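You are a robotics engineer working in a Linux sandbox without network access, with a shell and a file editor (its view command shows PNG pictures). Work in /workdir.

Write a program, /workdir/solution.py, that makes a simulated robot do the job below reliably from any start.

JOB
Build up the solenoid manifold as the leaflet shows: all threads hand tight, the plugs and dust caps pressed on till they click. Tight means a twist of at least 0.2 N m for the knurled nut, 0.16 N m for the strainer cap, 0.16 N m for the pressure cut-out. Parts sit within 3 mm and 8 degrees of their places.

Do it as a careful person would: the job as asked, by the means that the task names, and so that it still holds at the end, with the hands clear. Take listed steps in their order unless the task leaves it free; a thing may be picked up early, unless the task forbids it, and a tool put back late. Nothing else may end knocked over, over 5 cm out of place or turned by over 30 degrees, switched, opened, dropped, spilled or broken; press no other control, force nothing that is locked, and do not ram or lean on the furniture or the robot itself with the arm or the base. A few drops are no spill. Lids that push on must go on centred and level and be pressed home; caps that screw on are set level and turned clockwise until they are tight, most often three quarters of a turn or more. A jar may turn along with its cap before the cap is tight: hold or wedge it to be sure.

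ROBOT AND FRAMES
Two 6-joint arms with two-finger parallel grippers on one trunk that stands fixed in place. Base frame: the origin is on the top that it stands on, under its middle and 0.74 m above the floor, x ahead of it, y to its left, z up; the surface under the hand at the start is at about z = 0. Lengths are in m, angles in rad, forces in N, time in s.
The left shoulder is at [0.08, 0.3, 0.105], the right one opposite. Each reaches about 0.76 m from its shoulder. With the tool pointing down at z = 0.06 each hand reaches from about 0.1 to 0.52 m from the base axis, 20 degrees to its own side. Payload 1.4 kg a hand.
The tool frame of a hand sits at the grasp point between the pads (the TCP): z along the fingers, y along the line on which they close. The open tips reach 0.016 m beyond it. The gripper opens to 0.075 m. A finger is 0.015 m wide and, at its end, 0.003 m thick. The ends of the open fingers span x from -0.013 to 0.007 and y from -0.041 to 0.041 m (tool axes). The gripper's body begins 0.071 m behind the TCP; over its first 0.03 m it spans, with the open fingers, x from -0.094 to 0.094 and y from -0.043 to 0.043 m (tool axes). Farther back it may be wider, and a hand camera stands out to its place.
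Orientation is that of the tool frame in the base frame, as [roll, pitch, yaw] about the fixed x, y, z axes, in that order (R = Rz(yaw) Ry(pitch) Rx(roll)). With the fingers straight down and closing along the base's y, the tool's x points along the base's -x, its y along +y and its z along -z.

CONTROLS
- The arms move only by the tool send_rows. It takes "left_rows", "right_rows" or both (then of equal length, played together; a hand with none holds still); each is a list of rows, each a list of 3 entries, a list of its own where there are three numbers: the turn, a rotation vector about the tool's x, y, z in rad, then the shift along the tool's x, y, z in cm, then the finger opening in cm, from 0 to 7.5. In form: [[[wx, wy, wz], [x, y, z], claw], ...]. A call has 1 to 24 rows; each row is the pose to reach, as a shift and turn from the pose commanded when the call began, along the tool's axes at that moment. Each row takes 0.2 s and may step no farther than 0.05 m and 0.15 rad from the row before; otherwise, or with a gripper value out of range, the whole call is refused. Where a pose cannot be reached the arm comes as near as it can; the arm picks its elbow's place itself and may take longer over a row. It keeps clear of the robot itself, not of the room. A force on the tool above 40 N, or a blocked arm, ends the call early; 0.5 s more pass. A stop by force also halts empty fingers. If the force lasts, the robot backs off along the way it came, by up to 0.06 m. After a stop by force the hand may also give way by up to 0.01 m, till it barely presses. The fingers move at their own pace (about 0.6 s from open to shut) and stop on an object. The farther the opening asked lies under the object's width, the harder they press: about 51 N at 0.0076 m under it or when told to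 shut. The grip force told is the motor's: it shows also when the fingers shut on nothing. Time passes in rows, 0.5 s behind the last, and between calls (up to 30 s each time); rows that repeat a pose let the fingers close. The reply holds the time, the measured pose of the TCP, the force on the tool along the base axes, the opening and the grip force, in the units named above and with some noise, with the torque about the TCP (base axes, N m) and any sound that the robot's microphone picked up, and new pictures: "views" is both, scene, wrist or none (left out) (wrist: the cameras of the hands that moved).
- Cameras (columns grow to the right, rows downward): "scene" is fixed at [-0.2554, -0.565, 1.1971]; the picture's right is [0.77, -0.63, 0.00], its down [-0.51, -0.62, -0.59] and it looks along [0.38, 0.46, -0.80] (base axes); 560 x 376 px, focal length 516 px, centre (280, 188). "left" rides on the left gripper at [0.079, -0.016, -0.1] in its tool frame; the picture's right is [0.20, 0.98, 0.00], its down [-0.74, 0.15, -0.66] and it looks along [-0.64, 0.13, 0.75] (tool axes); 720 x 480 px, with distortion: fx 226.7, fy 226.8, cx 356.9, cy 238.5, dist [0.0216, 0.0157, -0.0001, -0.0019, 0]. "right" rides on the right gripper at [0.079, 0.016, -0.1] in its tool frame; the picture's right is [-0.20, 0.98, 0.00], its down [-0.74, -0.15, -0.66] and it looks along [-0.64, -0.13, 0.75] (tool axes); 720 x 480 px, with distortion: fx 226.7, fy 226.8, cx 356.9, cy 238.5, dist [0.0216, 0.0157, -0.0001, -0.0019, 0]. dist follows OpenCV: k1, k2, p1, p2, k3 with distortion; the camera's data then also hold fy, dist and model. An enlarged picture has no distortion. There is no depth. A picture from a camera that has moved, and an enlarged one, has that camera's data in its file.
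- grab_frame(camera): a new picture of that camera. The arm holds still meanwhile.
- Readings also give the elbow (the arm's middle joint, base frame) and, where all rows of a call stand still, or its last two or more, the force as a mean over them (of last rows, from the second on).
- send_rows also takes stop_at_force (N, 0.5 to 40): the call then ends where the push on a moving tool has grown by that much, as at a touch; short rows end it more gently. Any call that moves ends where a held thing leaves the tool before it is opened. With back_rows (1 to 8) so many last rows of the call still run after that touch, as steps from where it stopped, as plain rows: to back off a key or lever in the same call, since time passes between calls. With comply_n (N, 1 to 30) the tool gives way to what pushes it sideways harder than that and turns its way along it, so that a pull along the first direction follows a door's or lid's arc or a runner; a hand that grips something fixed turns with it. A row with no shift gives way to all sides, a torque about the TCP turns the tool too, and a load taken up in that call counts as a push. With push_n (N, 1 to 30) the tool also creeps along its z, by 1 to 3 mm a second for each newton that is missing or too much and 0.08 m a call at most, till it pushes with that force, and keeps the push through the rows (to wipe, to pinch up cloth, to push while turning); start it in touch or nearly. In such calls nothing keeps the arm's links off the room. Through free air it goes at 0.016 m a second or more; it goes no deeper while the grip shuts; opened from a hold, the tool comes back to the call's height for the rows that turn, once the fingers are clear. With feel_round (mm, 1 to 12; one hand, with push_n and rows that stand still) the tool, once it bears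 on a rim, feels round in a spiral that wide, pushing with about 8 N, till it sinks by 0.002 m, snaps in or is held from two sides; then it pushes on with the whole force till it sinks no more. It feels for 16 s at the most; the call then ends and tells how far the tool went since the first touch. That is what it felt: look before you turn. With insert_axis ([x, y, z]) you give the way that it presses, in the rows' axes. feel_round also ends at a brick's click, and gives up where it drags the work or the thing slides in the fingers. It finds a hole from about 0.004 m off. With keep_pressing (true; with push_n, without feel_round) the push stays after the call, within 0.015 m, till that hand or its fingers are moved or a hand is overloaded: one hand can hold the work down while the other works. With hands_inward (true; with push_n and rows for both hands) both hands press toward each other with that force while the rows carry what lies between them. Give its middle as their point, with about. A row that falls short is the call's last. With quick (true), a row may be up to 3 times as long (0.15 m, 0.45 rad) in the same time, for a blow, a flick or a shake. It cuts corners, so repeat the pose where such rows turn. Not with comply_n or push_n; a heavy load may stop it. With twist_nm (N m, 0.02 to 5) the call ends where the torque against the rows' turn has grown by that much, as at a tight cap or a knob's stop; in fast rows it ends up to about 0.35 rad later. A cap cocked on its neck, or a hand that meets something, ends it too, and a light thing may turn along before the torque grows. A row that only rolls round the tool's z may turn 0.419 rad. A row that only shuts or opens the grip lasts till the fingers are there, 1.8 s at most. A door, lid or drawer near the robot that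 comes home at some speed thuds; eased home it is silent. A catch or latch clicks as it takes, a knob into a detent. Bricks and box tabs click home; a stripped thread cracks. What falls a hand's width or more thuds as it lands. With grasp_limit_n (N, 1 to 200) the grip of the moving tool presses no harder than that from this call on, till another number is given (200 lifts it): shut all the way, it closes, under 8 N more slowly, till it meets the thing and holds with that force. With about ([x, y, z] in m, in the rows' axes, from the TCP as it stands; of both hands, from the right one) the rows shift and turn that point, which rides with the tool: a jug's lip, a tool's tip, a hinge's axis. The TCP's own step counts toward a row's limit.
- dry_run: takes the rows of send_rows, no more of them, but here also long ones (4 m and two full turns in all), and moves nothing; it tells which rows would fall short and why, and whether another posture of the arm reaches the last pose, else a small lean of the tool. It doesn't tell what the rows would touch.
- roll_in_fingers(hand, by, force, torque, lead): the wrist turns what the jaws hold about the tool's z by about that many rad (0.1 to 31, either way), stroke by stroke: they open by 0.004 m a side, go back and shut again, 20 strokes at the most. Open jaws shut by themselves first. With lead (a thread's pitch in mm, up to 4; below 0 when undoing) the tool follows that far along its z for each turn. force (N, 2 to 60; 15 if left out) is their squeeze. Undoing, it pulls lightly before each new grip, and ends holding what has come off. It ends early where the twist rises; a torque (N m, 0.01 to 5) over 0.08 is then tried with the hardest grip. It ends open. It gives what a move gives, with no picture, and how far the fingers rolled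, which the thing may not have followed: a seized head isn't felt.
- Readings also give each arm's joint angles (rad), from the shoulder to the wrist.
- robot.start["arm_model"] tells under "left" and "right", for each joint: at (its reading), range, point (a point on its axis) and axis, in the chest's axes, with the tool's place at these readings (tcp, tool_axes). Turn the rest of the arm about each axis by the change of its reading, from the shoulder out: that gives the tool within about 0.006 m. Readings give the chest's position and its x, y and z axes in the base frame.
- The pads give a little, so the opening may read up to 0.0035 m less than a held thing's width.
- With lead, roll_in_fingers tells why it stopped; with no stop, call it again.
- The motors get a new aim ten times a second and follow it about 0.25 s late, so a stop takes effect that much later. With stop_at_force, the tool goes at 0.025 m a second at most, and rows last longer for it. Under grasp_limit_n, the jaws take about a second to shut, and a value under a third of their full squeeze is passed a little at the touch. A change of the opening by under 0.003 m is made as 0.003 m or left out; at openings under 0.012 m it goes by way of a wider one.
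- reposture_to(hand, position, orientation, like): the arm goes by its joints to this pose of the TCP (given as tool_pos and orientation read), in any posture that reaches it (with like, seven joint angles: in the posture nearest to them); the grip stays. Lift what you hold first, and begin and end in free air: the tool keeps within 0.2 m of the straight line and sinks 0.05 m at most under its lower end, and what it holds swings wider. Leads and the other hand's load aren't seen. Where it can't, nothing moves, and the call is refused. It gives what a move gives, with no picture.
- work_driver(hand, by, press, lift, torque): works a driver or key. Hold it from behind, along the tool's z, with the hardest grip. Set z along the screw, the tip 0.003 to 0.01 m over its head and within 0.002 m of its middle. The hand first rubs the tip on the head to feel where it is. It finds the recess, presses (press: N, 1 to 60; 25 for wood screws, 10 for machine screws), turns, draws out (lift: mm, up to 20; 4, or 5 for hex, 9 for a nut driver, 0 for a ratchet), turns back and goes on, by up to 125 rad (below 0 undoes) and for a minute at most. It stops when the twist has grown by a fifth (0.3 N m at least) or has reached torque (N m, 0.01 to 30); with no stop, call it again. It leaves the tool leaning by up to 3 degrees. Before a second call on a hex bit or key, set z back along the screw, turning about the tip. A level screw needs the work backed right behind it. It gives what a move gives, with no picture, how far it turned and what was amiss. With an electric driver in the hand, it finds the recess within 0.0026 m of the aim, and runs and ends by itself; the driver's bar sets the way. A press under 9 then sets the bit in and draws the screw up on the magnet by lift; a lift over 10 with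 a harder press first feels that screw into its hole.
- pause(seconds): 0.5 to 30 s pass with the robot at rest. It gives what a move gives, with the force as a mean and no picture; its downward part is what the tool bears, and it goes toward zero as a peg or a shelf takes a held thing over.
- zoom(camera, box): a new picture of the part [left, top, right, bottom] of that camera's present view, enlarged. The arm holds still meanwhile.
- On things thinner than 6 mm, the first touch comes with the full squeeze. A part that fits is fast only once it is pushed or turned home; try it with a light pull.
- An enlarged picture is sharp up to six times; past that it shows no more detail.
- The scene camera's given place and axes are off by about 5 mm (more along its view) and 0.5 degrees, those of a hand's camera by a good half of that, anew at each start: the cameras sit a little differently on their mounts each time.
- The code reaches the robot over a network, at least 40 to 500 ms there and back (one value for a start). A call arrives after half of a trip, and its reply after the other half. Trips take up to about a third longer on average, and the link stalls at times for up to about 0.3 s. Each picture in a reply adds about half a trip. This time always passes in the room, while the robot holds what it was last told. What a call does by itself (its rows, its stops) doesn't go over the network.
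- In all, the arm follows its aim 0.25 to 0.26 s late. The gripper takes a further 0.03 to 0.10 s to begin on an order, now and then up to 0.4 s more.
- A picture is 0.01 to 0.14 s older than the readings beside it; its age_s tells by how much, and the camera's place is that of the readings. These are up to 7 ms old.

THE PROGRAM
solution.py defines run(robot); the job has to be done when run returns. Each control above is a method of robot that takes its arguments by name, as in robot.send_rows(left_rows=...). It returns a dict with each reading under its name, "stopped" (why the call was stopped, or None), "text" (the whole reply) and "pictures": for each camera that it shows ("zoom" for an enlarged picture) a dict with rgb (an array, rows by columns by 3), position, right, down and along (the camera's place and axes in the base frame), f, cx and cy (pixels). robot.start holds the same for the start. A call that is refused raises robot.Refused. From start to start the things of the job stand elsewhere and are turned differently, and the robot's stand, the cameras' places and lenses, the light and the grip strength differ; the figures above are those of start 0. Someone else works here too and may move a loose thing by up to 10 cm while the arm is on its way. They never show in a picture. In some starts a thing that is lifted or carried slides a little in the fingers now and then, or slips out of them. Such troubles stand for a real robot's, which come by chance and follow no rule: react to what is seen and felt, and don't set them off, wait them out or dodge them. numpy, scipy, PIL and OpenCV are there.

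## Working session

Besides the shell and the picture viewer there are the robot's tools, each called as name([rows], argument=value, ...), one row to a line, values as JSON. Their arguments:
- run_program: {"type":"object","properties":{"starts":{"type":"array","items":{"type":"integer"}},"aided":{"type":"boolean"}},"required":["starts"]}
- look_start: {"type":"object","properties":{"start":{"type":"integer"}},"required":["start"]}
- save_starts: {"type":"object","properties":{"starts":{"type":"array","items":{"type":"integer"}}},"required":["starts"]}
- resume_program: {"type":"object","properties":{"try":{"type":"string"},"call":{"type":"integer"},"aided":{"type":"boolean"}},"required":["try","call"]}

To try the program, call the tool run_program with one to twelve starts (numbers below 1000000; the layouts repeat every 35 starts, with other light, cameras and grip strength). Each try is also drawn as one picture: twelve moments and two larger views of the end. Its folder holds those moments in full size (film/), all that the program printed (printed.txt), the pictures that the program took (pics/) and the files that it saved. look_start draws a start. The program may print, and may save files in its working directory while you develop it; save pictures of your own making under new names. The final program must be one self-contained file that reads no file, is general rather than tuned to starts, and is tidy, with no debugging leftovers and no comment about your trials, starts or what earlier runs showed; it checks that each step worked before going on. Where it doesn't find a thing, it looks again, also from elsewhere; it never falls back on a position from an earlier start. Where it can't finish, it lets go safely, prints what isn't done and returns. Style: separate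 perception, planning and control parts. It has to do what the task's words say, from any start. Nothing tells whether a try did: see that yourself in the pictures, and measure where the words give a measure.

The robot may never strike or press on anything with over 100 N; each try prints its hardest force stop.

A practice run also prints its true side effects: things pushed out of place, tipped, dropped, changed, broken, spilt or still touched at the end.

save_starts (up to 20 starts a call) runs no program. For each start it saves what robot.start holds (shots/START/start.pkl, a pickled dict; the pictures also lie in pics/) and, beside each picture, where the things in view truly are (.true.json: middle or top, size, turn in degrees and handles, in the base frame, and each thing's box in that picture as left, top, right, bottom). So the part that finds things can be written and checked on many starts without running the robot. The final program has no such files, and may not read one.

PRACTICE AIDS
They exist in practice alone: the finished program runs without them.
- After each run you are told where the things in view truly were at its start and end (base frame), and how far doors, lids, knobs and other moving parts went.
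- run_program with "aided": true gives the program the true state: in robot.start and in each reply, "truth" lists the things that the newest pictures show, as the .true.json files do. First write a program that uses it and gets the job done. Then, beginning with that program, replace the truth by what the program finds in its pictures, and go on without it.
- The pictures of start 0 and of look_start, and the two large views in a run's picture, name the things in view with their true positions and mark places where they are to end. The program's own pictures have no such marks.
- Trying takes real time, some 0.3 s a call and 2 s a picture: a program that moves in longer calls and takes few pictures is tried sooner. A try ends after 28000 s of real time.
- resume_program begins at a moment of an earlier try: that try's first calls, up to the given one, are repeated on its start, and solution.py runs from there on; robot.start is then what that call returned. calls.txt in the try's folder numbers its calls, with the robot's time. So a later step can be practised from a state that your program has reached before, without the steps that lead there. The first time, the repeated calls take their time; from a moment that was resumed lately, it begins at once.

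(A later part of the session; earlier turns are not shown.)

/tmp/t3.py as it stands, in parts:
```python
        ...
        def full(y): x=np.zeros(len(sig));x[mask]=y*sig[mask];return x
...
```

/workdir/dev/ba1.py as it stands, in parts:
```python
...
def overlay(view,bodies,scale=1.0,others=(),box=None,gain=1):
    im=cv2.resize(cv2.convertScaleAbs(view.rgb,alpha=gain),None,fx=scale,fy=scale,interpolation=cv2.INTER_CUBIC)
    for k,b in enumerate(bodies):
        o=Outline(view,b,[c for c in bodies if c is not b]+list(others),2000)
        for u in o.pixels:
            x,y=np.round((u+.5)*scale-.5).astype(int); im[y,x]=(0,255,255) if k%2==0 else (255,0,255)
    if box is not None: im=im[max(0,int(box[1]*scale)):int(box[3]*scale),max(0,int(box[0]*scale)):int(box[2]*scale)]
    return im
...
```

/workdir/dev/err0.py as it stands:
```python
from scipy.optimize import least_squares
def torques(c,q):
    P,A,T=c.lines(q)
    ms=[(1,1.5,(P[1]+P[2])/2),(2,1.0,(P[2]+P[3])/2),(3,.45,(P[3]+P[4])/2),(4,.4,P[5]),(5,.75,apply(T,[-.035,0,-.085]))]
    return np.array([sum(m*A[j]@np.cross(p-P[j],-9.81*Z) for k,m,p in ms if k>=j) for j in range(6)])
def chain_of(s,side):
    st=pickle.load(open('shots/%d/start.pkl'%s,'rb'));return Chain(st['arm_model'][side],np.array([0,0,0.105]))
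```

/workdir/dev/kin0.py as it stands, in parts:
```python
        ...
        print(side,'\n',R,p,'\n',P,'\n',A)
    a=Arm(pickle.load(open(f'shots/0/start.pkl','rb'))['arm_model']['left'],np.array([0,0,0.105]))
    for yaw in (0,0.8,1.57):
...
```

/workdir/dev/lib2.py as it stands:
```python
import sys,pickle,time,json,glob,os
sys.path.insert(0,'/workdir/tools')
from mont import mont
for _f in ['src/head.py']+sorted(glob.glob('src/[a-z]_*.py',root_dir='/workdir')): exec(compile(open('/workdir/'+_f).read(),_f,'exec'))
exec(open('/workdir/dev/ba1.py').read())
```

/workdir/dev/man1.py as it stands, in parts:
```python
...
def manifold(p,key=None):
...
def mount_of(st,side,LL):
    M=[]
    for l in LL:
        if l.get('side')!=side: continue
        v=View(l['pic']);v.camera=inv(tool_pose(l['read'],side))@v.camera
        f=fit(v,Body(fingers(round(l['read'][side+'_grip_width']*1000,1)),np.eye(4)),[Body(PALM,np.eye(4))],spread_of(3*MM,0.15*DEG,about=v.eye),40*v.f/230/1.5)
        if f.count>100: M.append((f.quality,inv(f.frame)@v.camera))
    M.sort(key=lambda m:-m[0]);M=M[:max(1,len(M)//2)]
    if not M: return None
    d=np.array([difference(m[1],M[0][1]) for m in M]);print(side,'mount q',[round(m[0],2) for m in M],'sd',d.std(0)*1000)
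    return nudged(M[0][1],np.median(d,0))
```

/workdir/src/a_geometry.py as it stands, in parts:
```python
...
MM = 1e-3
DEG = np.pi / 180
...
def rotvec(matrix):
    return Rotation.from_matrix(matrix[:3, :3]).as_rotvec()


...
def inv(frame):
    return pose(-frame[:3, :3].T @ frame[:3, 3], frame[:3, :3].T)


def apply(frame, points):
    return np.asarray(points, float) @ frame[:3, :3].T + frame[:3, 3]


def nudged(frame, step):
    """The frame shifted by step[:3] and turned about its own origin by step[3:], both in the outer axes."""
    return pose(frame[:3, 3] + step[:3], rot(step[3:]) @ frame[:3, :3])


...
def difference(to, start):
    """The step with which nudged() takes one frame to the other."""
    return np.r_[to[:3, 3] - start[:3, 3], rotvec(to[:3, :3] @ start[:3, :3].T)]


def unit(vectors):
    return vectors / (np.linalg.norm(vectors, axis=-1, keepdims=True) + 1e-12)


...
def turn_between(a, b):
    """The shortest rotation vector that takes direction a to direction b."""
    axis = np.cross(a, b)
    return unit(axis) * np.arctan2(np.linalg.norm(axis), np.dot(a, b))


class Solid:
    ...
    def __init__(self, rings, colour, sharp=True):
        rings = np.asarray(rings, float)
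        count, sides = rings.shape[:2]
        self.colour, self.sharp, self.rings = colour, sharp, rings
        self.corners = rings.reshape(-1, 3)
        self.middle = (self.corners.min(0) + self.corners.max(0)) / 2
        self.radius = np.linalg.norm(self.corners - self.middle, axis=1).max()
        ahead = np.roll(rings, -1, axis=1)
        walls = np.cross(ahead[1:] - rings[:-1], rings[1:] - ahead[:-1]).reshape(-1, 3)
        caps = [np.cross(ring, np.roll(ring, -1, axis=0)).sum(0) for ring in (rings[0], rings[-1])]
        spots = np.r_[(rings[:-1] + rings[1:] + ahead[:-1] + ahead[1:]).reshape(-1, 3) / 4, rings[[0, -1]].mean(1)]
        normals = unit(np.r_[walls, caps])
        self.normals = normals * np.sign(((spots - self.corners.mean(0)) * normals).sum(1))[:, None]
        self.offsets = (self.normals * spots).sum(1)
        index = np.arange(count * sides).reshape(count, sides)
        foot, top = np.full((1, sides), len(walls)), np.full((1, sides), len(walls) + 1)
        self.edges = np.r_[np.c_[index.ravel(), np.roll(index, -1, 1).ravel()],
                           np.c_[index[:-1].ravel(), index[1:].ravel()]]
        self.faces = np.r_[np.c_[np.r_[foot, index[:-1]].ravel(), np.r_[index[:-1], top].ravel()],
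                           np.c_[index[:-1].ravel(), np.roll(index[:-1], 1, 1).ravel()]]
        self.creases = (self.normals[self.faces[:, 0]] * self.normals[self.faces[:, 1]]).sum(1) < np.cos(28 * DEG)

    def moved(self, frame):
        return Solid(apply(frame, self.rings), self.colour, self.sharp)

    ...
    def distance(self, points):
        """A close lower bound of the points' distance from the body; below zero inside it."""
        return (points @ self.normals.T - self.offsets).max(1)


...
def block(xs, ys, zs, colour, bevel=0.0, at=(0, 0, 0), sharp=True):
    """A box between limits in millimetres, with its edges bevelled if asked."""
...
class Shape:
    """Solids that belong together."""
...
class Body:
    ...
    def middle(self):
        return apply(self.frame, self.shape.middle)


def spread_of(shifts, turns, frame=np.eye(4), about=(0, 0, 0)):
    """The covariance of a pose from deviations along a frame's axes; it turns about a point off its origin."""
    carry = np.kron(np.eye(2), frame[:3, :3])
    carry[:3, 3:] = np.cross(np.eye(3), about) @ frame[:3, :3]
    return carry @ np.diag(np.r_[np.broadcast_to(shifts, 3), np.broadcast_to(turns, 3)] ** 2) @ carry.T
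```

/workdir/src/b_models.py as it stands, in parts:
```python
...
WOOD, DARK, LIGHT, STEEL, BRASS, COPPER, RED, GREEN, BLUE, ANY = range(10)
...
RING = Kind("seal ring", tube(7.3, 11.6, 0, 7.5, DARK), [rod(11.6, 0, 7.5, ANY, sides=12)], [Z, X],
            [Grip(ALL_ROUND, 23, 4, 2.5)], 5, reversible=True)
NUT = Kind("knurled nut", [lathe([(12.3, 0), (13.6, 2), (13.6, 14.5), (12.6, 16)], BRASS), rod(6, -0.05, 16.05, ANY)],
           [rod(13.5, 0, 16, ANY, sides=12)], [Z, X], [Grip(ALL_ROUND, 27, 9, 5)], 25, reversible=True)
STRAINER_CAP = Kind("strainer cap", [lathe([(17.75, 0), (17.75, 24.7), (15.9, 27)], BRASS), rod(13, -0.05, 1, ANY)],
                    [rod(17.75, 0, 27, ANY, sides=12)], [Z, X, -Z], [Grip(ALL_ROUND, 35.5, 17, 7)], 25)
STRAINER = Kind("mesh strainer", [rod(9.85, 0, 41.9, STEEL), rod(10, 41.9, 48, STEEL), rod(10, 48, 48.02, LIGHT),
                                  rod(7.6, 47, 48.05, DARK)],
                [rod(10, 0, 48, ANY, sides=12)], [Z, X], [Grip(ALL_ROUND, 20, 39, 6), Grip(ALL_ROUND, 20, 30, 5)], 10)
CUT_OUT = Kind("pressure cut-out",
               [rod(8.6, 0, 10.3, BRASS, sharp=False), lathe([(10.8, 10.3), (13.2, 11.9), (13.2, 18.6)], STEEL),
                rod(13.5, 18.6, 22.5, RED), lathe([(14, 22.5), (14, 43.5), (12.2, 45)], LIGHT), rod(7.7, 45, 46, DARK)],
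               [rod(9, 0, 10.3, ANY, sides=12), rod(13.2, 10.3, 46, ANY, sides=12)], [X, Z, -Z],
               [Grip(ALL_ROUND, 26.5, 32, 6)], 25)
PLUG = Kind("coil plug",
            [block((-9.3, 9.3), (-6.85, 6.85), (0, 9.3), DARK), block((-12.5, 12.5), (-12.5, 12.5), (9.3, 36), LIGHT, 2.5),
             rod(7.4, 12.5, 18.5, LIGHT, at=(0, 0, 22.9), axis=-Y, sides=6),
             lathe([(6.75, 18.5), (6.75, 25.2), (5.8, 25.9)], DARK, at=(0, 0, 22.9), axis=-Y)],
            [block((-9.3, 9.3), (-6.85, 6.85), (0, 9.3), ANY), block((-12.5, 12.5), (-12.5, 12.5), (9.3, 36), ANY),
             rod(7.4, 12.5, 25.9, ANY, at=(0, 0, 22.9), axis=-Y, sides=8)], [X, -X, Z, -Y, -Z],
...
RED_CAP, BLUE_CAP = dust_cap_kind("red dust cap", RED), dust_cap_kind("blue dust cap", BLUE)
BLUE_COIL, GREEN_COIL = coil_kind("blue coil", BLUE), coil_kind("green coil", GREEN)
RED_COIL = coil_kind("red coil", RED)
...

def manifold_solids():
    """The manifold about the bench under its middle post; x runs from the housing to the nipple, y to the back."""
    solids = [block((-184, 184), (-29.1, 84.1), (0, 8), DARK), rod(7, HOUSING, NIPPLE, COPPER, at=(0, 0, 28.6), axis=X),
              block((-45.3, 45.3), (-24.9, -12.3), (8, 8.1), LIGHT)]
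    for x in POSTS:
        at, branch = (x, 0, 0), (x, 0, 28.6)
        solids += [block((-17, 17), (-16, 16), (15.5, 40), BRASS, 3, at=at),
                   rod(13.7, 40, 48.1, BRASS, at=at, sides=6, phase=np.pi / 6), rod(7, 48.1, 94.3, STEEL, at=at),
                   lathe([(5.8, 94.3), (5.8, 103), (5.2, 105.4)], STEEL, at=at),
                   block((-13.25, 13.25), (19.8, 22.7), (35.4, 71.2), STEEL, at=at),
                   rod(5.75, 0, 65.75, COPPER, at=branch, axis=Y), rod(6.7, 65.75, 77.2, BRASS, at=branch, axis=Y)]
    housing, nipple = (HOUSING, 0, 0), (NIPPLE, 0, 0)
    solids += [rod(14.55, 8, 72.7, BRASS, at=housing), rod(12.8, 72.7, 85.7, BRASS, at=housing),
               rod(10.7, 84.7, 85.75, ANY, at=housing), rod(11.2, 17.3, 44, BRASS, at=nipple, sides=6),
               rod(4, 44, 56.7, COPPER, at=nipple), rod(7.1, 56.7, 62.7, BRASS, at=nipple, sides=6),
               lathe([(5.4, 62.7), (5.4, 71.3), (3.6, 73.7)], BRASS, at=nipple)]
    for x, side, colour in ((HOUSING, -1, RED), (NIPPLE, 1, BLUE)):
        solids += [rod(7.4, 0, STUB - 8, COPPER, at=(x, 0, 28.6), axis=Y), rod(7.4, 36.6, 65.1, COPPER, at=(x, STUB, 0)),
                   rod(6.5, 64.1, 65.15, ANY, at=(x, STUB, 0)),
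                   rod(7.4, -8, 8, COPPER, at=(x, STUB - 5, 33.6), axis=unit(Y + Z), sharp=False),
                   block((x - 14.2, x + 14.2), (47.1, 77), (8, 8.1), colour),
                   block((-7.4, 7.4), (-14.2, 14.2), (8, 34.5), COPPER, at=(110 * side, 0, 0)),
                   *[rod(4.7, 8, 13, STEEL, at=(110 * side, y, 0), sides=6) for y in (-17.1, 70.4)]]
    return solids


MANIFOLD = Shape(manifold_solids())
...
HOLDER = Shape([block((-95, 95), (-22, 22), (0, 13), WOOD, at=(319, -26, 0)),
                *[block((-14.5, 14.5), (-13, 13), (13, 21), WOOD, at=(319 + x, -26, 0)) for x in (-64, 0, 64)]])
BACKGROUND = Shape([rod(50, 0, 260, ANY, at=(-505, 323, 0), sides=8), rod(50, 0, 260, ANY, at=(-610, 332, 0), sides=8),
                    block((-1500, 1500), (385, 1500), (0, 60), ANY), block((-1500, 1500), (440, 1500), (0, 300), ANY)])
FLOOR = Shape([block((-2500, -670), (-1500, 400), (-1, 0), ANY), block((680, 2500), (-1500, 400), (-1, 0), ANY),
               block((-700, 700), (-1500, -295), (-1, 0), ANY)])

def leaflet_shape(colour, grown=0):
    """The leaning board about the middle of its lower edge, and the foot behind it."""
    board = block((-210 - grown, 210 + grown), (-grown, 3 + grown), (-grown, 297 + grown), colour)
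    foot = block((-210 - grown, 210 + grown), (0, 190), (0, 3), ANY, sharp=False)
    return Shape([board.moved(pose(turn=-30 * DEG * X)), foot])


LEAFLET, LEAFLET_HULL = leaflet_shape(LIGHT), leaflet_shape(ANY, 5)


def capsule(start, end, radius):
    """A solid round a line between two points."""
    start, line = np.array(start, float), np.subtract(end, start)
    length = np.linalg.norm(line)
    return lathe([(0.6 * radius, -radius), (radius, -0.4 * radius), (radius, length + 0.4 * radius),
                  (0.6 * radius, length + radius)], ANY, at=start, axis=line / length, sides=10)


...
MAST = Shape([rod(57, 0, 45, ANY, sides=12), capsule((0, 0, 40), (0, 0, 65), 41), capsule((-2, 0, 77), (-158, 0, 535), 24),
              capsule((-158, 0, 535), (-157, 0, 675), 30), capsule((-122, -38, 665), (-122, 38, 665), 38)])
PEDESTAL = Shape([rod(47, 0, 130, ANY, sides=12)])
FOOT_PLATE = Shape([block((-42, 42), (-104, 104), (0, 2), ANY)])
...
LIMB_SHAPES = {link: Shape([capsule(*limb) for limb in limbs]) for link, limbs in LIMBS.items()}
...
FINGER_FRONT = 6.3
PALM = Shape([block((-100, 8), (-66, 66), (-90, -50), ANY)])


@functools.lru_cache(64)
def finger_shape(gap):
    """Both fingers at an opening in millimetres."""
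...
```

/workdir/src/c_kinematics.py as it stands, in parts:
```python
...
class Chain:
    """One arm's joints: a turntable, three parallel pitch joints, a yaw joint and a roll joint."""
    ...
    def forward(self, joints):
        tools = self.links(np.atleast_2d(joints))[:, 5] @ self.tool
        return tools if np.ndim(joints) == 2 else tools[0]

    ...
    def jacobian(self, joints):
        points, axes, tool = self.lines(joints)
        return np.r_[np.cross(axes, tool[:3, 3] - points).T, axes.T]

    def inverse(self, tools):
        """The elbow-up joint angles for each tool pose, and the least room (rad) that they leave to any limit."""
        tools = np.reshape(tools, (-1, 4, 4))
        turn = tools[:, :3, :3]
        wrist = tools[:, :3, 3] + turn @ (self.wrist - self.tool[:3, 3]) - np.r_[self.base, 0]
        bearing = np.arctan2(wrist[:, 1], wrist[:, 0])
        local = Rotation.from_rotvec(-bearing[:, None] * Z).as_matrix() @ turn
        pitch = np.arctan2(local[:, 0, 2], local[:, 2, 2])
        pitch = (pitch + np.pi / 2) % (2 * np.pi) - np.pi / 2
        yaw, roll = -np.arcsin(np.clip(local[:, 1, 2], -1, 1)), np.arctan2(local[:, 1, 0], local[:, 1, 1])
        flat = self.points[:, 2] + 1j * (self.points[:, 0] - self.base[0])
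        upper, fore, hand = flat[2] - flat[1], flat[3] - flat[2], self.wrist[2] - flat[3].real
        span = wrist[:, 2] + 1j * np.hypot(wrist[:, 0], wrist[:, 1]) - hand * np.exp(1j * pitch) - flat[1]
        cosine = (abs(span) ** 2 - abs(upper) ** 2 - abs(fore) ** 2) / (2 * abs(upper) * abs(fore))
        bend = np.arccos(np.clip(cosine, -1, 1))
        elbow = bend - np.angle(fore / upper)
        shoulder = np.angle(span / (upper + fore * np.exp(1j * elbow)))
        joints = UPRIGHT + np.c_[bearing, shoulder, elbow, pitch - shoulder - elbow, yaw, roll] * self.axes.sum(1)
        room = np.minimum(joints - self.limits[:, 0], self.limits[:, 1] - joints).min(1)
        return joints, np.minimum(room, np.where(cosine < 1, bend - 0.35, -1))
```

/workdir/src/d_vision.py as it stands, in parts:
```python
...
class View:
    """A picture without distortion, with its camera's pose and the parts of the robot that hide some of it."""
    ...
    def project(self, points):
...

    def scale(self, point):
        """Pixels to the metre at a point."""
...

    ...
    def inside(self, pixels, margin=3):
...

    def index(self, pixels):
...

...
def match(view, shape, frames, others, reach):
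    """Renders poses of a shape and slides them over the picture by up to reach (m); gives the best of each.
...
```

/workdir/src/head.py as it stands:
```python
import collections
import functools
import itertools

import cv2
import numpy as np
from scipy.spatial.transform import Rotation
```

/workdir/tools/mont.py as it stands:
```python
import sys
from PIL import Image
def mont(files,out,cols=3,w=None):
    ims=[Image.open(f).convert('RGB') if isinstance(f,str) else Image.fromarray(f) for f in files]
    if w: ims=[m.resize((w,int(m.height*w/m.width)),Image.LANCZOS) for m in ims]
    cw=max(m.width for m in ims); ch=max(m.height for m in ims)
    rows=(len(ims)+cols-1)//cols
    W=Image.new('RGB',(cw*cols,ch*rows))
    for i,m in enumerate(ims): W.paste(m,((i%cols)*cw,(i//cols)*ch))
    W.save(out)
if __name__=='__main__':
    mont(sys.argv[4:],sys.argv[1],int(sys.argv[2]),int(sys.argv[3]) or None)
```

```bash
cd /workdir; cat > src/e_belief.py <<'E'
# =====================================================================================================================
# Perception over time: one Kalman filter for the errors of the arms and cameras and for the poses of all things
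# =====================================================================================================================

BELIEF_SIZE = 6 * 34


class Uncertain:
    """A pose, with the slope that tells how it moves with the belief's errors."""

    def __init__(self, frame, slope=None):
        self.frame, self.slope = frame, np.zeros((6, BELIEF_SIZE)) if slope is None else slope

    def __matmul__(self, other):
        frame = self.frame @ other.frame
        return Uncertain(frame, carrying(frame[:3, 3] - self.frame[:3, 3]) @ self.slope
                         + turning(self.frame) @ other.slope)

    def inverse(self):
        return Uncertain(inv(self.frame), -turning(self.frame).T @ carrying(-self.frame[:3, 3]) @ self.slope)

    def seen_from(self, other):
        """The same pose, with only the part of its error that the other pose does not share."""
        return Uncertain(other.frame) @ (other.inverse() @ self)


class Belief:
    """Entries of six numbers each, poses or joint vectors, with the joint covariance of their errors."""

    def __init__(self):
        self.values, self.slots, self.covariance = {}, {}, np.zeros((BELIEF_SIZE, BELIEF_SIZE))

    def put(self, key, value, spread, slope=None):
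        """Sets an entry whose error is the slope times the errors so far, plus new noise."""
        slot = self.slots.setdefault(key, slice(6 * len(self.slots), 6 * len(self.slots) + 6))
        slope = np.zeros((6, BELIEF_SIZE)) if slope is None else slope
        rows = slope @ self.covariance
        self.covariance[slot], self.covariance[:, slot] = rows, rows.T
        self.covariance[slot, slot] = rows @ slope.T + spread
        self.values[key] = value

    def slope(self, key):
        return np.eye(BELIEF_SIZE)[self.slots[key]]

    def pose(self, key):
        return Uncertain(self.values[key], self.slope(key))

    def spread(self, uncertain):
        return uncertain.slope @ self.covariance @ uncertain.slope.T

    def correct(self, slope, information, evidence):
        """Takes in a measurement of slope @ errors, given as its information and its information vector."""
        shared = self.covariance @ slope.T
        gain = shared @ np.linalg.inv(np.eye(6) + information @ slope @ shared)
        self.covariance -= gain @ information @ shared.T
        self.covariance = (self.covariance + self.covariance.T) / 2
        step = gain @ evidence
        for key, slot in self.slots.items():
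            value = self.values[key]
            self.values[key] = nudged(value, step[slot]) if value.ndim == 2 else value + step[slot]


class ArmModel:
    """Where an arm truly is for given joint readings: offsets, gearing, sag, a displaced foot, and a local slack."""

    MIDDLE = np.array([0, 0.5, 1.2, 1.0, np.pi / 2, 0])
    MASSES = [(1, 1.5, (20, 0, 237)), (2, 1.0, (-10, 0, 490)), (3, 0.45, (-60, 0, 650)), (4, 0.4, (-40, 0, 723)),
              (5, 0.75, (-31, 0, 769))]
    SLACK = spread_of(0.6 * MM, 0.2 * DEG)

    def __init__(self, belief, side, start):
        self.belief, self.side = belief, side
        self.chain = Chain(start["arm_model"][side], np.array(start["chest position"]))
        self.foot = pose([*self.chain.base, 0])
        self.mount = inv(tool_reading(start, side)) @ View(start["pictures"][side]).camera
        self.camera_y = round(self.mount[1, 3] / MM)
        self.last_seen = self.chain.joints_at(tool_reading(start, side))
        for name, value, spread in (
                ("offset", np.zeros(6), np.eye(6) * 0.04 ** 2), ("gearing", np.zeros(6), np.eye(6) * 0.006 ** 2),
                ("sag", np.array([0, 1, 1, 6, 6, 6]) * 1e-3, np.diag(np.array([0.01, 1, 1, 5, 5, 5]) * 1e-3) ** 2),
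                ("foot", self.foot, spread_of(1.5 * MM, 0.3 * DEG)), ("slack", np.eye(4), self.SLACK),
                ("mount", self.mount, spread_of(3 * MM, 0.25 * DEG))):
            belief.put((side, name), value, spread)

    def entry(self, name):
        return self.belief.values[self.side, name]

    def weights(self, joints):
        """The torque that gravity puts on each joint, for rows of joint angles."""
        links, chain = self.chain.links(joints), self.chain
        points = np.einsum("nkij,kj->nki", links[..., :3, :3], chain.points) + links[..., :3, 3]
        axes, torques = np.einsum("nkij,kj->nki", links[..., :3, :3], chain.axes), np.zeros((len(joints), 6))
        for link, mass, place in self.MASSES:
            arms = (links[:, link] @ self.foot @ np.r_[np.array(place) * MM, 1])[:, None, :3] - points
            torques[:, :link + 1] += 9.81 * mass * (axes[..., 1] * arms[..., 0] - axes[..., 0] * arms[..., 1])[:, :link + 1]
        return torques

    def error(self, joints):
        return (self.entry("offset") + self.entry("gearing") * (joints - self.MIDDLE)
                + self.entry("sag") * self.weights(joints))

    def links(self, joints):
        """For rows of readings, the true poses of the links about the foot, and of the tool."""
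        links = self.entry("foot") @ inv(self.foot) @ self.chain.links(joints + self.error(joints))
        return links @ self.foot, links[:, 5] @ self.chain.tool @ self.entry("slack")

    def tool(self, joints):
        """The tool's true pose at a reading."""
        true = joints + self.error(joints[None])[0]
        slopes = [self.belief.slope((self.side, name)) * np.reshape(factor, (-1, 1)) for name, factor in
                  (("offset", 1), ("gearing", joints - self.MIDDLE), ("sag", self.weights(joints[None])))]
        reach = Uncertain(inv(self.foot) @ self.chain.forward(true), self.chain.jacobian(true) @ sum(slopes))
        return self.belief.pose((self.side, "foot")) @ reach @ self.belief.pose((self.side, "slack"))

    def camera(self, joints):
        return self.tool(joints) @ self.belief.pose((self.side, "mount"))

    def inverse(self, tools):
        """The readings at which the tool truly has these poses, and the room that they leave to the limits."""
        joints, room = self.chain.inverse(self.foot @ inv(self.entry("foot")) @ tools @ inv(self.entry("slack")))
        near = np.flatnonzero(room > 0)
        joints[near] -= self.error(joints[near] - self.entry("offset"))
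        room[near] = np.minimum(room[near], self.chain.room(joints[near]))
        return joints, room

    def forget_slack(self, joints):
        """The slack that was learnt in one posture holds only near it."""
        kept = np.exp(-np.linalg.norm((joints - self.last_seen) * [1, 1, 1, 1, 1, 0.5]) / 1.2)
        key, self.last_seen = (self.side, "slack"), joints
        self.belief.put(key, nudged(np.eye(4), kept * difference(self.entry("slack"), np.eye(4))),
                        (1 - kept ** 2) * self.SLACK, kept * self.belief.slope(key))
E
python3 - <<'E'
s=open('/workdir/src/a_geometry.py').read()
a=s.index('def spread_of')
s=s[:a]+'''def carrying(offset):
    """Takes a step of a frame to the step of a point that rides with it at an offset."""
    return np.block([[np.eye(3), np.cross(offset, np.eye(3))], [np.zeros((3, 3)), np.eye(3)]])


def turning(frame):
    """Takes a step from a frame's axes to the outer ones."""
    return np.kron(np.eye(2), frame[:3, :3])


def spread_of(shifts, turns, frame=np.eye(4), about=np.zeros(3)):
    """The covariance of a pose from deviations along a frame's axes; it turns about a point off its origin."""
    carry = carrying(-about) @ turning(frame)
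    return carry @ np.diag(np.r_[np.broadcast_to(shifts, 3), np.broadcast_to(turns, 3)] ** 2) @ carry.T
'''
s=s.replace('''        self.radius = np.linalg.norm(self.corners - self.middle, axis=1).max()
        ahead''','''        self.half, self.radius = np.ptp(self.corners, axis=0) / 2, np.linalg.norm(self.corners - self.middle, axis=1).max()
        ahead''')
s=s.replace('''        self.radius = np.linalg.norm(self.corners - self.middle, axis=1).max()


class Body''','''        self.half, self.radius = np.ptp(self.corners, axis=0) / 2, np.linalg.norm(self.corners - self.middle, axis=1).max()


def box_distance(thing, points):
    """The points' distance from the bounding box of a solid or a shape."""
    beyond = np.abs(points - thing.middle) - thing.half
    outside = np.maximum(beyond, 0)
    return np.sqrt(np.einsum("ij,ij->i", outside, outside)) + np.minimum(beyond.max(1), 0)


class Body''')
s=s.replace('''        return apply(self.frame, self.shape.middle)
''','''        return apply(self.frame, self.shape.middle)


def clearances(bodies, centres, radii, most):
    """How far each sphere is from the nearest of the bodies, up to a most."""
    result = np.full(len(centres), float(most))
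    low, high = (centres - radii[:, None]).min(0, initial=9), (centres + radii[:, None]).max(0, initial=-9)
    for body in bodies:
        if np.linalg.norm(body.middle - np.clip(body.middle, low, high)) > body.shape.radius + most:
            continue
        local = apply(inv(body.frame), centres)
        near = np.flatnonzero(box_distance(body.shape, local) - radii < result)
        local, sizes = local[near], radii[near]
        for solid in body.shape.solids if len(near) else ():
            rough = box_distance(solid, local) - sizes
            close = np.flatnonzero(rough < result[near])
            exact = np.maximum(rough[close], solid.distance(local[close]) - sizes[close])
            result[near[close]] = np.minimum(result[near[close]], exact)
    return result
''')
open('/workdir/src/a_geometry.py','w').write(s)
s=open('/workdir/src/c_kinematics.py').read()
s=s.replace('''        room = np.minimum(joints - self.limits[:, 0], self.limits[:, 1] - joints).min(1)
        return joints, np.minimum(room, np.where(cosine < 1, bend - 0.35, -1))
''','''        return joints, np.minimum(self.room(joints), np.where(cosine < 1, bend - 0.35, -1))

    def room(self, joints):
        return np.minimum(joints - self.limits[:, 0], self.limits[:, 1] - joints).min(-1)

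    def joints_at(self, tool):
        return self.inverse(tool)[0][0]


def tool_reading(reply, side):
    return pose(reply[side + "_tool_pos"], Rotation.from_euler("xyz", reply[side + "_orientation"]).as_matrix())
''')
open('/workdir/src/c_kinematics.py','w').write(s)
E
cat > /tmp/a.py <<'E'
exec(open('/workdir/dev/lib2.py').read())
st=pickle.load(open('shots/0/start.pkl','rb'))
b=Belief();m=ArmModel(b,'left',st);rng=np.random.default_rng(0)
b.put('x',pose([.3,.1,0],[.1,.2,1]),np.eye(6)*1e-4)
q=np.array([.3,.5,1.,1.,1.3,.5])
def f(): return m.camera(q).inverse()@b.pose('x')
u=f();d=rng.normal(size=BELIEF_SIZE)*1e-5
for k,s in b.slots.items(): v=b.values[k];b.values[k]=nudged(v,d[s]) if v.ndim==2 else v+d[s]
print(difference(f().frame,u.frame)*1e5,u.slope@d*1e5)
T=m.tool(q).frame;print(m.inverse(T[None]),difference(m.links(q[None])[1][0],T))
exec(open('/workdir/dev/err0.py').read());print(torques(m.chain,q),m.weights(q[None]))
E
python3 /tmp/a.py
```

```text
[ 0.8651 -2.43   -2.5067  5.6928  7.331   1.4025] [ 0.8652 -2.4301 -2.5066  5.6928  7.331   1.4024]
(array([[0.3   , 0.5   , 0.9998, 1.0003, 1.3   , 0.5   ]]), array([0.4156])) [-0.  0.  0.  0.  0.  0.]
[ 0.     10.1476  5.9865  1.0399  0.1826 -0.0315] [[ 0.     10.1279  5.9679  1.0371  0.1816 -0.0312]]
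```

```bash
cd /workdir; python3 - <<'E'
s=open('/workdir/src/e_belief.py').read()
a=s.index('    def correct(');b=s.index('class ArmModel')
s=s[:a]+'''    def observe(self, predict, measured, information, evidence):
        """Takes in a pose that was measured, with its information and the information vector left over at it."""
        before, step = dict(self.values), np.zeros(BELIEF_SIZE)
        for _ in range(3):
            expected = predict()
            shared = self.covariance @ expected.slope.T
            gain = shared @ np.linalg.inv(np.eye(6) + information @ expected.slope @ shared)
            step = gain @ (information @ (difference(measured, expected.frame) + expected.slope @ step) + evidence)
            for key, slot in self.slots.items():
                self.values[key] = nudged(before[key], step[slot]) if before[key].ndim == 2 else before[key] + step[slot]
        self.covariance -= gain @ information @ shared.T
        self.covariance = (self.covariance + self.covariance.T) / 2


'''+s[b:]
a=s.index('    def seen_from');b=s.index('class Belief')
s=s[:a].rstrip()+'\n\n\n'+s[b:]
open('/workdir/src/e_belief.py','w').write(s)
E
cat > src/f_world.py <<'E'
# =====================================================================================================================
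# Perception: what is known of the bench, and how pictures add to it
# =====================================================================================================================

SIDES = ("left", "right")
STOCK = [STRAINER, RED_CAP, BLUE_CAP, STRAINER_CAP, CUT_OUT, *[RING] * 3, BLUE_COIL, GREEN_COIL, RED_COIL, *[NUT] * 3,
         *[PLUG] * 3]
KINDS = list(dict.fromkeys(STOCK))


class Thing:
    """Something with a pose in the belief, relative to its parent: "bench", "manifold", a hand, or None if unknown."""

    def __init__(self, shape, kind=None):
        self.shape, self.kind, self.parent = shape, kind, None
        self.last_place = None


class World:
    """The robot's state and all things, as far as they have been found."""

    def __init__(self, start):
        self.belief = Belief()
        self.models = {side: ArmModel(self.belief, side, start) for side in SIDES}
        self.joints, self.gaps = {}, {}
        self.read(start)
        self.scene_camera = View(start["pictures"]["scene"]).camera
        self.belief.put("scene", self.scene_camera, spread_of(np.array([5, 5, 10]) * MM, 0.5 * DEG, self.scene_camera))
        self.manifold, self.leaflet = Thing(MANIFOLD), Thing(LEAFLET)
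        self.parts = [Thing(kind.shape, kind) for kind in STOCK]

    def read(self, reply):
        for side in SIDES:
            self.joints[side] = self.models[side].chain.joints_at(tool_reading(reply, side))
            self.gaps[side] = reply[side + "_grip_width"]

    def origin(self, parent):
        if parent in SIDES:
            return self.models[parent].tool(self.joints[parent])
        return self.pose(self.manifold) if parent == "manifold" else Uncertain(np.eye(4))

    def pose(self, thing):
        return self.origin(thing.parent) @ self.belief.pose(thing)

    def frame(self, thing):
        return self.pose(thing).frame

    def put(self, thing, parent, frame, spread):
        """Says where a thing is, relative to its parent."""
        thing.parent = parent
        self.belief.put(thing, frame, spread)

    def lose(self, part):
        part.last_place, part.parent = self.frame(part)[:3, 3], None

    def held(self, side):
        return next((part for part in self.parts if part.parent == side), None)

    def missing(self):
        return [part for part in self.parts if part.parent is None]

    def standing(self):
        """The robot's parts that never move."""
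        return [Body(MAST, np.eye(4)),
                *[Body(shape, model.foot) for model in self.models.values() for shape in (PEDESTAL, FOOT_PLATE)]]

    def arm_bodies(self, side, joints=None):
        model = self.models[side]
        links, tools = model.links((self.joints[side] if joints is None else joints)[None])
        return [*[Body(shape, links[0, link]) for link, shape in LIMB_SHAPES.items()], Body(HAND, tools[0]),
                Body(finger_shape(round(self.gaps[side] / MM, 1)), tools[0])]

    def bodies(self, without=None):
        """How everything but the arms looks."""
        bodies = [Body(thing.shape, self.frame(thing)) for thing in (self.manifold, self.leaflet, *self.parts)
                  if thing.parent and thing is not without]
        if self.manifold.parent:
            bodies += [Body(shape, self.frame(self.manifold)) for shape in (HOLDER, BACKGROUND, FLOOR)]
        return bodies + self.standing()

    def obstacles(self, side, without=None):
        """What an arm has to keep clear of."""
        bodies = [Body(part.kind.hull, self.frame(part)) for part in self.parts
                  if part.parent not in (None, side) and part is not without]
        if self.manifold.parent:
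            bodies += [Body(shape, self.frame(self.manifold)) for shape in (MANIFOLD, HOLDER, BACKGROUND)]
            bodies.append(Body(LEAFLET_HULL, self.frame(self.leaflet)) if self.leaflet.parent else
                          Body(LEAFLET_ROOM, self.frame(self.manifold) @ LEAFLET_PLACE))
        return bodies + self.standing() + self.arm_bodies(SIDES[side == "left"])


def model_error(view, frame, shape):
    """The covariance of the error that an imperfect model leaves in a fit: mostly along the line of sight."""
    offset = apply(frame, shape.middle) - frame[:3, 3]
    sight = frame[:3, 3] + offset - view.eye
    share, turn = (0.008, 0.8 * DEG) if shape.radius < 0.06 else (0.0015, 0.08 * DEG)
    across = 0.1 * MM + 0.2 / view.scale(view.eye + sight)
    return spread_of([across, across, across + share * np.linalg.norm(sight)], turn,
                     pose(turn=turn_between(Z, unit(sight))), offset)


def resting_spread(frame, kind, shift=30 * MM, turn=20 * DEG, flat=True):
    """The covariance of the pose of a part that rests on a level surface, or leans on something if not flat."""
    tilt = 0.3 * DEG if flat else 10 * DEG
    return spread_of([shift, shift, 0.3 * MM if flat else 3 * MM], [tilt, tilt, turn],
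                     about=frame[:3, :3] @ kind.hull.middle)


def resting_frames(kind, place, rests):
    """The poses in which a part can rest at a place."""
    return [pose(place, yaw * DEG * Z) @ rest for rest in rests
            for yaw in ([0] if kind.turned and abs(rest[2, 2]) > 0.9 else range(0, 360, 15))]


class Eyes:
    """Takes pictures and brings what they show into the belief."""

    def __init__(self, robot, world):
        self.robot, self.world, self.belief = robot, world, world.belief
        self.lenses = {name: View(picture) for name, picture in robot.start["pictures"].items()}
        self.random = np.random.default_rng(0)

    def camera(self, name, joints=None):
        if name == "scene":
            return self.belief.pose("scene")
        return self.world.models[name].camera(self.world.joints[name] if joints is None else joints)

    def take(self, name, point=None, span=None):
        """A picture from a camera: all that it sees, or a span (m) about a point."""
        lens = self.lenses[name]
        lens.camera, centre, size = self.camera(name).frame, lens.size / 2, lens.size * 1.0
        if point is not None:
            size *= np.clip(span * lens.scale(point) / size[0], 1 / 6, 1)
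            centre = np.clip(lens.project(point), size / 2, lens.size - size / 2)
        box = [float(edge) for edge in (*(centre - size / 2), *(centre + size / 2))]
        return self.adopt(name, self.robot.zoom(camera=name, box=box)["pictures"]["zoom"])

    def adopt(self, name, picture):
        view = View(picture)
        view.name, view.joints = name, None
        if name == "scene":
            view.aim = inv(self.world.scene_camera) @ view.camera
        else:
            model = self.world.models[name]
            view.joints = self.world.joints[name]
            view.aim = inv(model.chain.forward(view.joints) @ model.mount) @ view.camera
            model.forget_slack(view.joints)
        self.refresh(view)
        return view

    def viewpoint(self, view):
        return self.camera(view.name, view.joints) @ Uncertain(view.aim)

    def refresh(self, view):
        view.camera = self.viewpoint(view).frame
        view.robot = [body for side in SIDES for body in self.world.arm_bodies(side)
                      if side != view.name or body.shape not in (HAND, LIMB_SHAPES[4])]
        if view.name in SIDES:
            view.robot.append(Body(PALM, self.world.origin(view.name).frame))

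    def expectation(self, view, locate):
        """A function that gives a pose as it would appear if the view's camera were where it is now thought to be."""
        camera = Uncertain(view.camera)
        return lambda: camera @ (self.viewpoint(view).inverse() @ locate())

    def doubt(self, view, thing):
        """How far (m) from its expected place a thing may appear."""
        spread = self.belief.spread(self.expectation(view, lambda: self.world.pose(thing))())
        return 3 * np.sqrt(np.trace(spread[:3, :3]))

    def measure(self, view, shape, locate, others, least, starts=(None,), retries=0):
        """Fits a shape to the view near the pose that locate() gives, and takes that in if it fits well enough."""
        self.refresh(view)
        predict = self.expectation(view, locate)
        body = Body(shape, predict().frame)
        floor = model_error(view, body.frame, shape)
        spread = self.belief.spread(predict()) + floor
        reach = np.clip(2.5 * np.sqrt(np.trace(spread[:3, :3])) * view.scale(body.middle), 6, 50)
        fits = [fit(view, body, others, spread, reach if start is None else 10, start) for start in starts]
        while retries and max(found.quality for found in fits) < least + 0.1:
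            start = nudged(body.frame, np.linalg.cholesky(spread) @ self.random.normal(size=6))
            fits.append(fit(view, body, others, spread, reach, start))
            retries -= 1
        best = max(fits, key=lambda found: found.quality * min(found.count, 60))
        best = fit(view, body, others, spread, 6, best.frame)
        step = difference(best.frame, body.frame)
        surprise = step @ np.linalg.solve(spread, step)
        self.note(view, shape, best, step, surprise)
        if best.quality < least or best.count < 30 or surprise > 40:
            return False
        soften = np.linalg.inv(np.eye(6) + best.information @ floor)
        self.belief.observe(predict, best.frame, soften @ best.information, soften @ np.linalg.solve(spread, step))
        self.refresh(view)
        return True

    def note(self, *what):
        pass

    def measure_thing(self, view, thing, least=0.4, **options):
        return self.measure(view, thing.shape, lambda: self.world.pose(thing), self.world.bodies(thing), least, **options)

    def measure_fingers(self, view):
        """Learns how a hand's camera sits from the fingers in its picture."""
        shape, side = finger_shape(round(self.world.gaps[view.name] / MM, 1)), view.name
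        self.refresh(view)
        return self.measure(view, shape, lambda: self.world.origin(side), [], 0.45, retries=5)

    def find_manifold(self, view):
        """Looks for the manifold anywhere that it can stand before the robot."""
        matches = []
        for y in (-0.2, 0, 0.2):
            frames = [pose((0.35, y, 0), yaw * DEG * Z) for yaw in range(-120, -59, 5)]
            if view.inside(view.project(frames[0][:3, 3]), -40):
                matches += match(view, MANIFOLD, frames, self.world.bodies(), 0.13)[:2]
        for found in sorted(matches, key=lambda found: -found.gain)[:3]:
            self.world.put(self.world.manifold, "bench", found.frame, spread_of([0.03, 0.03, 0], [0, 0, 6 * DEG]))
            if self.measure_thing(view, self.world.manifold, 0.45, starts=[None, found.frame], retries=4):
                return True
            self.world.manifold.parent = None
        return False

    def find_leaflet(self, view):
        world = self.world
        world.put(world.leaflet, "manifold", LEAFLET_PLACE, spread_of([60 * MM, 15 * MM, 0], [DEG, 0, 3 * DEG]))
        frame = world.frame(world.leaflet)
        starts = [frame @ pose((x * MM, y * MM, 0)) for x in range(-90, 91, 30) for y in (-10, 10)]
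        if not self.measure_thing(view, world.leaflet, 0.5, starts=starts):
            world.leaflet.parent = None
        return world.leaflet.parent is not None
E
python3 - <<'E'
s=open('/workdir/src/b_models.py').read()
s=s.replace('''def leaflet_shape(colour, grown=0):
    """The leaning board about the middle of its lower edge, and the foot behind it."""
    board = block((-210 - grown, 210 + grown), (-grown, 3 + grown), (-grown, 297 + grown), colour)
    foot = block((-210 - grown, 210 + grown), (0, 190), (0, 3), ANY, sharp=False)
    return Shape([board.moved(pose(turn=-30 * DEG * X)), foot])


LEAFLET, LEAFLET_HULL = leaflet_shape(LIGHT), leaflet_shape(ANY, 5)
''','''def leaflet_shape(half_width, ahead):
    """The leaning board about the middle of its lower edge, and the foot behind it."""
    board = [block((-half_width, half_width), (-ahead, 2), (0, 297 + ahead), LIGHT),
             block((-200, 200), (-0.1, 0), (10, 287), ANY, sharp=False)]
    return Shape([*[solid.moved(pose(turn=-30 * DEG * X)) for solid in board],
                  block((-half_width, half_width), (3, 190), (0, 2), ANY, sharp=False)])


LEAFLET, LEAFLET_HULL, LEAFLET_ROOM = leaflet_shape(210, 0), leaflet_shape(216, 4), leaflet_shape(320, 30)
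LEAFLET_PLACE = pose((0.03, 0.183, 0))
''')
s=s.replace('''PALM = Shape([block((-100, 8), (-66, 66), (-90, -50), ANY)])
''','''PALM = Shape([block((-100, 8), (-66, 66), (-90, -50), ANY)])
HAND = Shape([*PALM.solids, capsule((-44, 0, -100), (-44, 0, -130), 32), block((0, 97), (-30, 30), (-126, -95), ANY)])
''')
open('/workdir/src/b_models.py','w').write(s)
E
cat > /tmp/a.py <<'E'
exec(open('/workdir/dev/lib2.py').read())
ims=[]
def note(self,view,shape,best,step,surprise): print('   fit',view.name,len(shape.solids),'q%.2f n%d s%.1f'%(best.quality,best.count,surprise),(step*[1e3,1e3,1e3,57.3,57.3,57.3]).round(1))
Eyes.note=note
class R: pass
for s in range(20):
    r=R();r.start=pickle.load(open('shots/%d/start.pkl'%s,'rb'));t=time.time()
    w=World(r.start);e=Eyes(r,w);v=e.adopt('scene',r.start['pictures']['scene'])
    ok=e.find_manifold(v);ok2=ok and e.find_leaflet(v)
    print(s,ok,ok2,'%.1f'%(time.time()-t),ok2 and (w.belief.values[w.leaflet][:2,3],rotvec(w.belief.values[w.leaflet])/DEG))
    ims.append(overlay(v,[Body(t.shape,w.frame(t)) for t in (w.manifold,w.leaflet) if t.parent],1,w.standing()))
mont(ims,'/tmp/m1.png',4,450)
E
python3 /tmp/a.py
```

```text
   fit scene 47 q0.72 n624 s0.4 [-0.8 -7.8  2.   0.  -0.   3.2]
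   fit scene 3 q0.97 n221 s7.7 [ 5.4 28.3 16.4  0.2  0.9 -1. ]
0 True True 1.2 (array([-0.0093,  0.192 ]), array([-1.1818,  0.    , -0.8277]))
   fit scene 47 q0.54 n583 s0.1 [ 1.5 -3.3 -3.6 -0.1  0.1  1.1]
   fit scene 3 q0.34 n145 s1.7 [ 4.3 18.9  6.3  0.1  0.2 -2.7]
1 True False 1.4 False
   fit scene 47 q0.74 n460 s0.8 [ 4.5  7.9 -2.8  0.1  0.1 -4.8]
   fit scene 3 q0.98 n226 s4.6 [-0.3 81.4  7.5  0.   0.8 -2.8]
2 True True 0.9 (array([-0.0519,  0.1792]), array([-0.8535,  0.    , -2.6799]))
   fit scene 47 q0.75 n477 s0.1 [-2.2  6.7  1.2  0.   0.  -0.1]
   fit scene 3 q0.41 n193 s6.9 [-32.3   9.7  -5.2   0.    0.3   1.7]
3 True False 1.0 False
   fit scene 47 q0.64 n599 s0.3 [-4.   3.2 -4.  -0.1  0.1  1.7]
   fit scene 3 q0.96 n227 s6.1 [-2.5 32.6 10.2 -0.1  0.7  4.5]
4 True True 0.8 (array([-0.0076,  0.179 ]), array([-0.7941,  0.    ,  4.5053]))
   fit scene 47 q0.75 n635 s0.5 [-2.2  6.1 -5.1 -0.1  0.2  3. ]
   fit scene 3 q0.95 n237 s5.5 [-19.8  14.6  10.5   0.1   0.9  -0.8]
5 True True 0.9 (array([0.0101, 0.1669]), array([-0.9943,  0.    , -0.6298]))
   fit scene 47 q0.73 n582 s0.2 [-8.9  9.9 -1.7  0.   0.1 -0.6]
   fit scene 3 q0.98 n226 s6.8 [-7.3 23.5 15.6  0.  -0.2 -0.4]
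6 True True 0.8 (array([0.0189, 0.1888]), array([-0.2449,  0.    , -0.6219]))
   fit scene 47 q0.75 n364 s0.5 [-0.9 18.5 -1.5  0.   0.1 -2.3]
   fit scene 3 q0.96 n245 s5.9 [ -7.  -88.5   9.7  -0.    0.7  -2.2]
7 True True 0.9 (array([0.1107, 0.169 ]), array([-0.7731,  0.    , -2.0908]))
   fit scene 47 q0.64 n531 s0.3 [-0.8 14.3 -2.6  0.1  0.1 -1.9]
   fit scene 3 q0.76 n170 s5.7 [-34.1  20.8  -3.7   0.1   0.2  -0.8]
8 True True 0.9 (array([0.005, 0.149]), array([-0.0762,  0.    , -0.7988]))
   fit scene 47 q0.74 n675 s0.1 [-1.5 -1.3 -2.3  0.   0.1 -0.2]
   fit scene 3 q0.97 n237 s7.7 [ 14.5 -52.4  11.8  -0.1   0.5   3.9]
9 True True 0.9 (array([0.0915, 0.1903]), array([-0.7765,  0.    ,  3.6418]))
   fit scene 47 q0.72 n632 s0.0 [-2.2  1.1  1.  -0.   0.  -1.1]
   fit scene 3 q0.88 n114 s7.1 [-21.4  10.9  13.1  -0.3   1.3   1.4]
10 True True 0.9 (array([0.0152, 0.1678]), array([-1.3116,  0.    ,  1.4478]))
   fit scene 47 q0.70 n400 s0.3 [ 5.2  0.4  0.6  0.   0.  -3. ]
   fit scene 3 q0.96 n194 s8.9 [ 3.8 31.6 18.3  0.1  1.5  0.7]
11 True True 0.9 (array([-0.0016,  0.1897]), array([-1.6787,  0.    ,  0.7034]))
   fit scene 47 q0.56 n566 s0.1 [-9.6 -1.9  1.3  0.   0.  -0.9]
   fit scene 3 q0.58 n210 s5.2 [12.9 60.3  9.6  0.3 -0.1 -3.9]
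12 True True 1.0 (array([-0.0368,  0.1875]), array([-0.095 ,  0.    , -3.7331]))
   fit scene 47 q0.73 n182 s0.2 [ 1.1 -9.3  1.6 -0.  -0.  -2. ]
   fit scene 3 q0.85 n194 s1.7 [ 2.3  4.4  0.4 -0.3 -0.3  3.5]
13 True True 0.8 (array([0.0247, 0.1828]), array([0.293 , 0.    , 3.4992]))
   fit scene 47 q0.70 n493 s0.1 [-2.6 -7.4  0.2 -0.1  0.1 -0.5]
   fit scene 3 q0.97 n206 s4.7 [  0.8 -18.   13.5  -0.1   1.2  -0. ]
14 True True 0.9 (array([0.0559, 0.1889]), array([-1.2457,  0.    , -0.0521]))
   fit scene 47 q0.71 n579 s0.3 [ 4.6  3.   4.1  0.2 -0.1 -2. ]
   fit scene 3 q0.99 n119 s11.6 [-20.1 -37.1  18.2  -0.2  -0.4  -3.6]
15 True True 0.9 (array([0.0552, 0.1854]), array([-0.2492,  0.    , -3.0205]))
   fit scene 47 q0.70 n540 s0.4 [ 4.2  0.3 -5.5 -0.1  0.1 -2.2]
   fit scene 3 q0.96 n137 s7.5 [-15.7 -11.1  14.2  -0.2   0.3  -4.7]
16 True True 1.0 (array([0.0302, 0.1819]), array([-0.711 ,  0.    , -4.1327]))
   fit scene 47 q0.71 n690 s0.6 [-7.9 -3.3  6.2 -0.3 -0.1 -2.3]
   fit scene 3 q0.62 n199 s7.2 [-28.6  58.4   1.   -0.4   0.7   5.5]
17 True True 0.9 (array([-0.0308,  0.1637]), array([-0.5982,  0.    ,  5.4608]))
   fit scene 47 q0.73 n555 s0.4 [ 1.4 -4.3  6.5  0.2 -0.1  0.4]
   fit scene 3 q0.81 n224 s1.1 [ 8.8 30.4  1.8 -0.   0.3  0.3]
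18 True True 0.9 (array([-0.0005,  0.1954]), array([-0.3255,  0.    ,  0.2823]))
   fit scene 47 q0.76 n256 s0.1 [ 1.3 -3.9 -1.9 -0.   0.1 -1.3]
   fit scene 3 q0.96 n133 s9.9 [-13.1  32.1  17.3   0.1  -0.1  -4.1]
19 True True 0.8 (array([-0.0106,  0.1783]), array([-0.3871,  0.    , -3.5274]))
```

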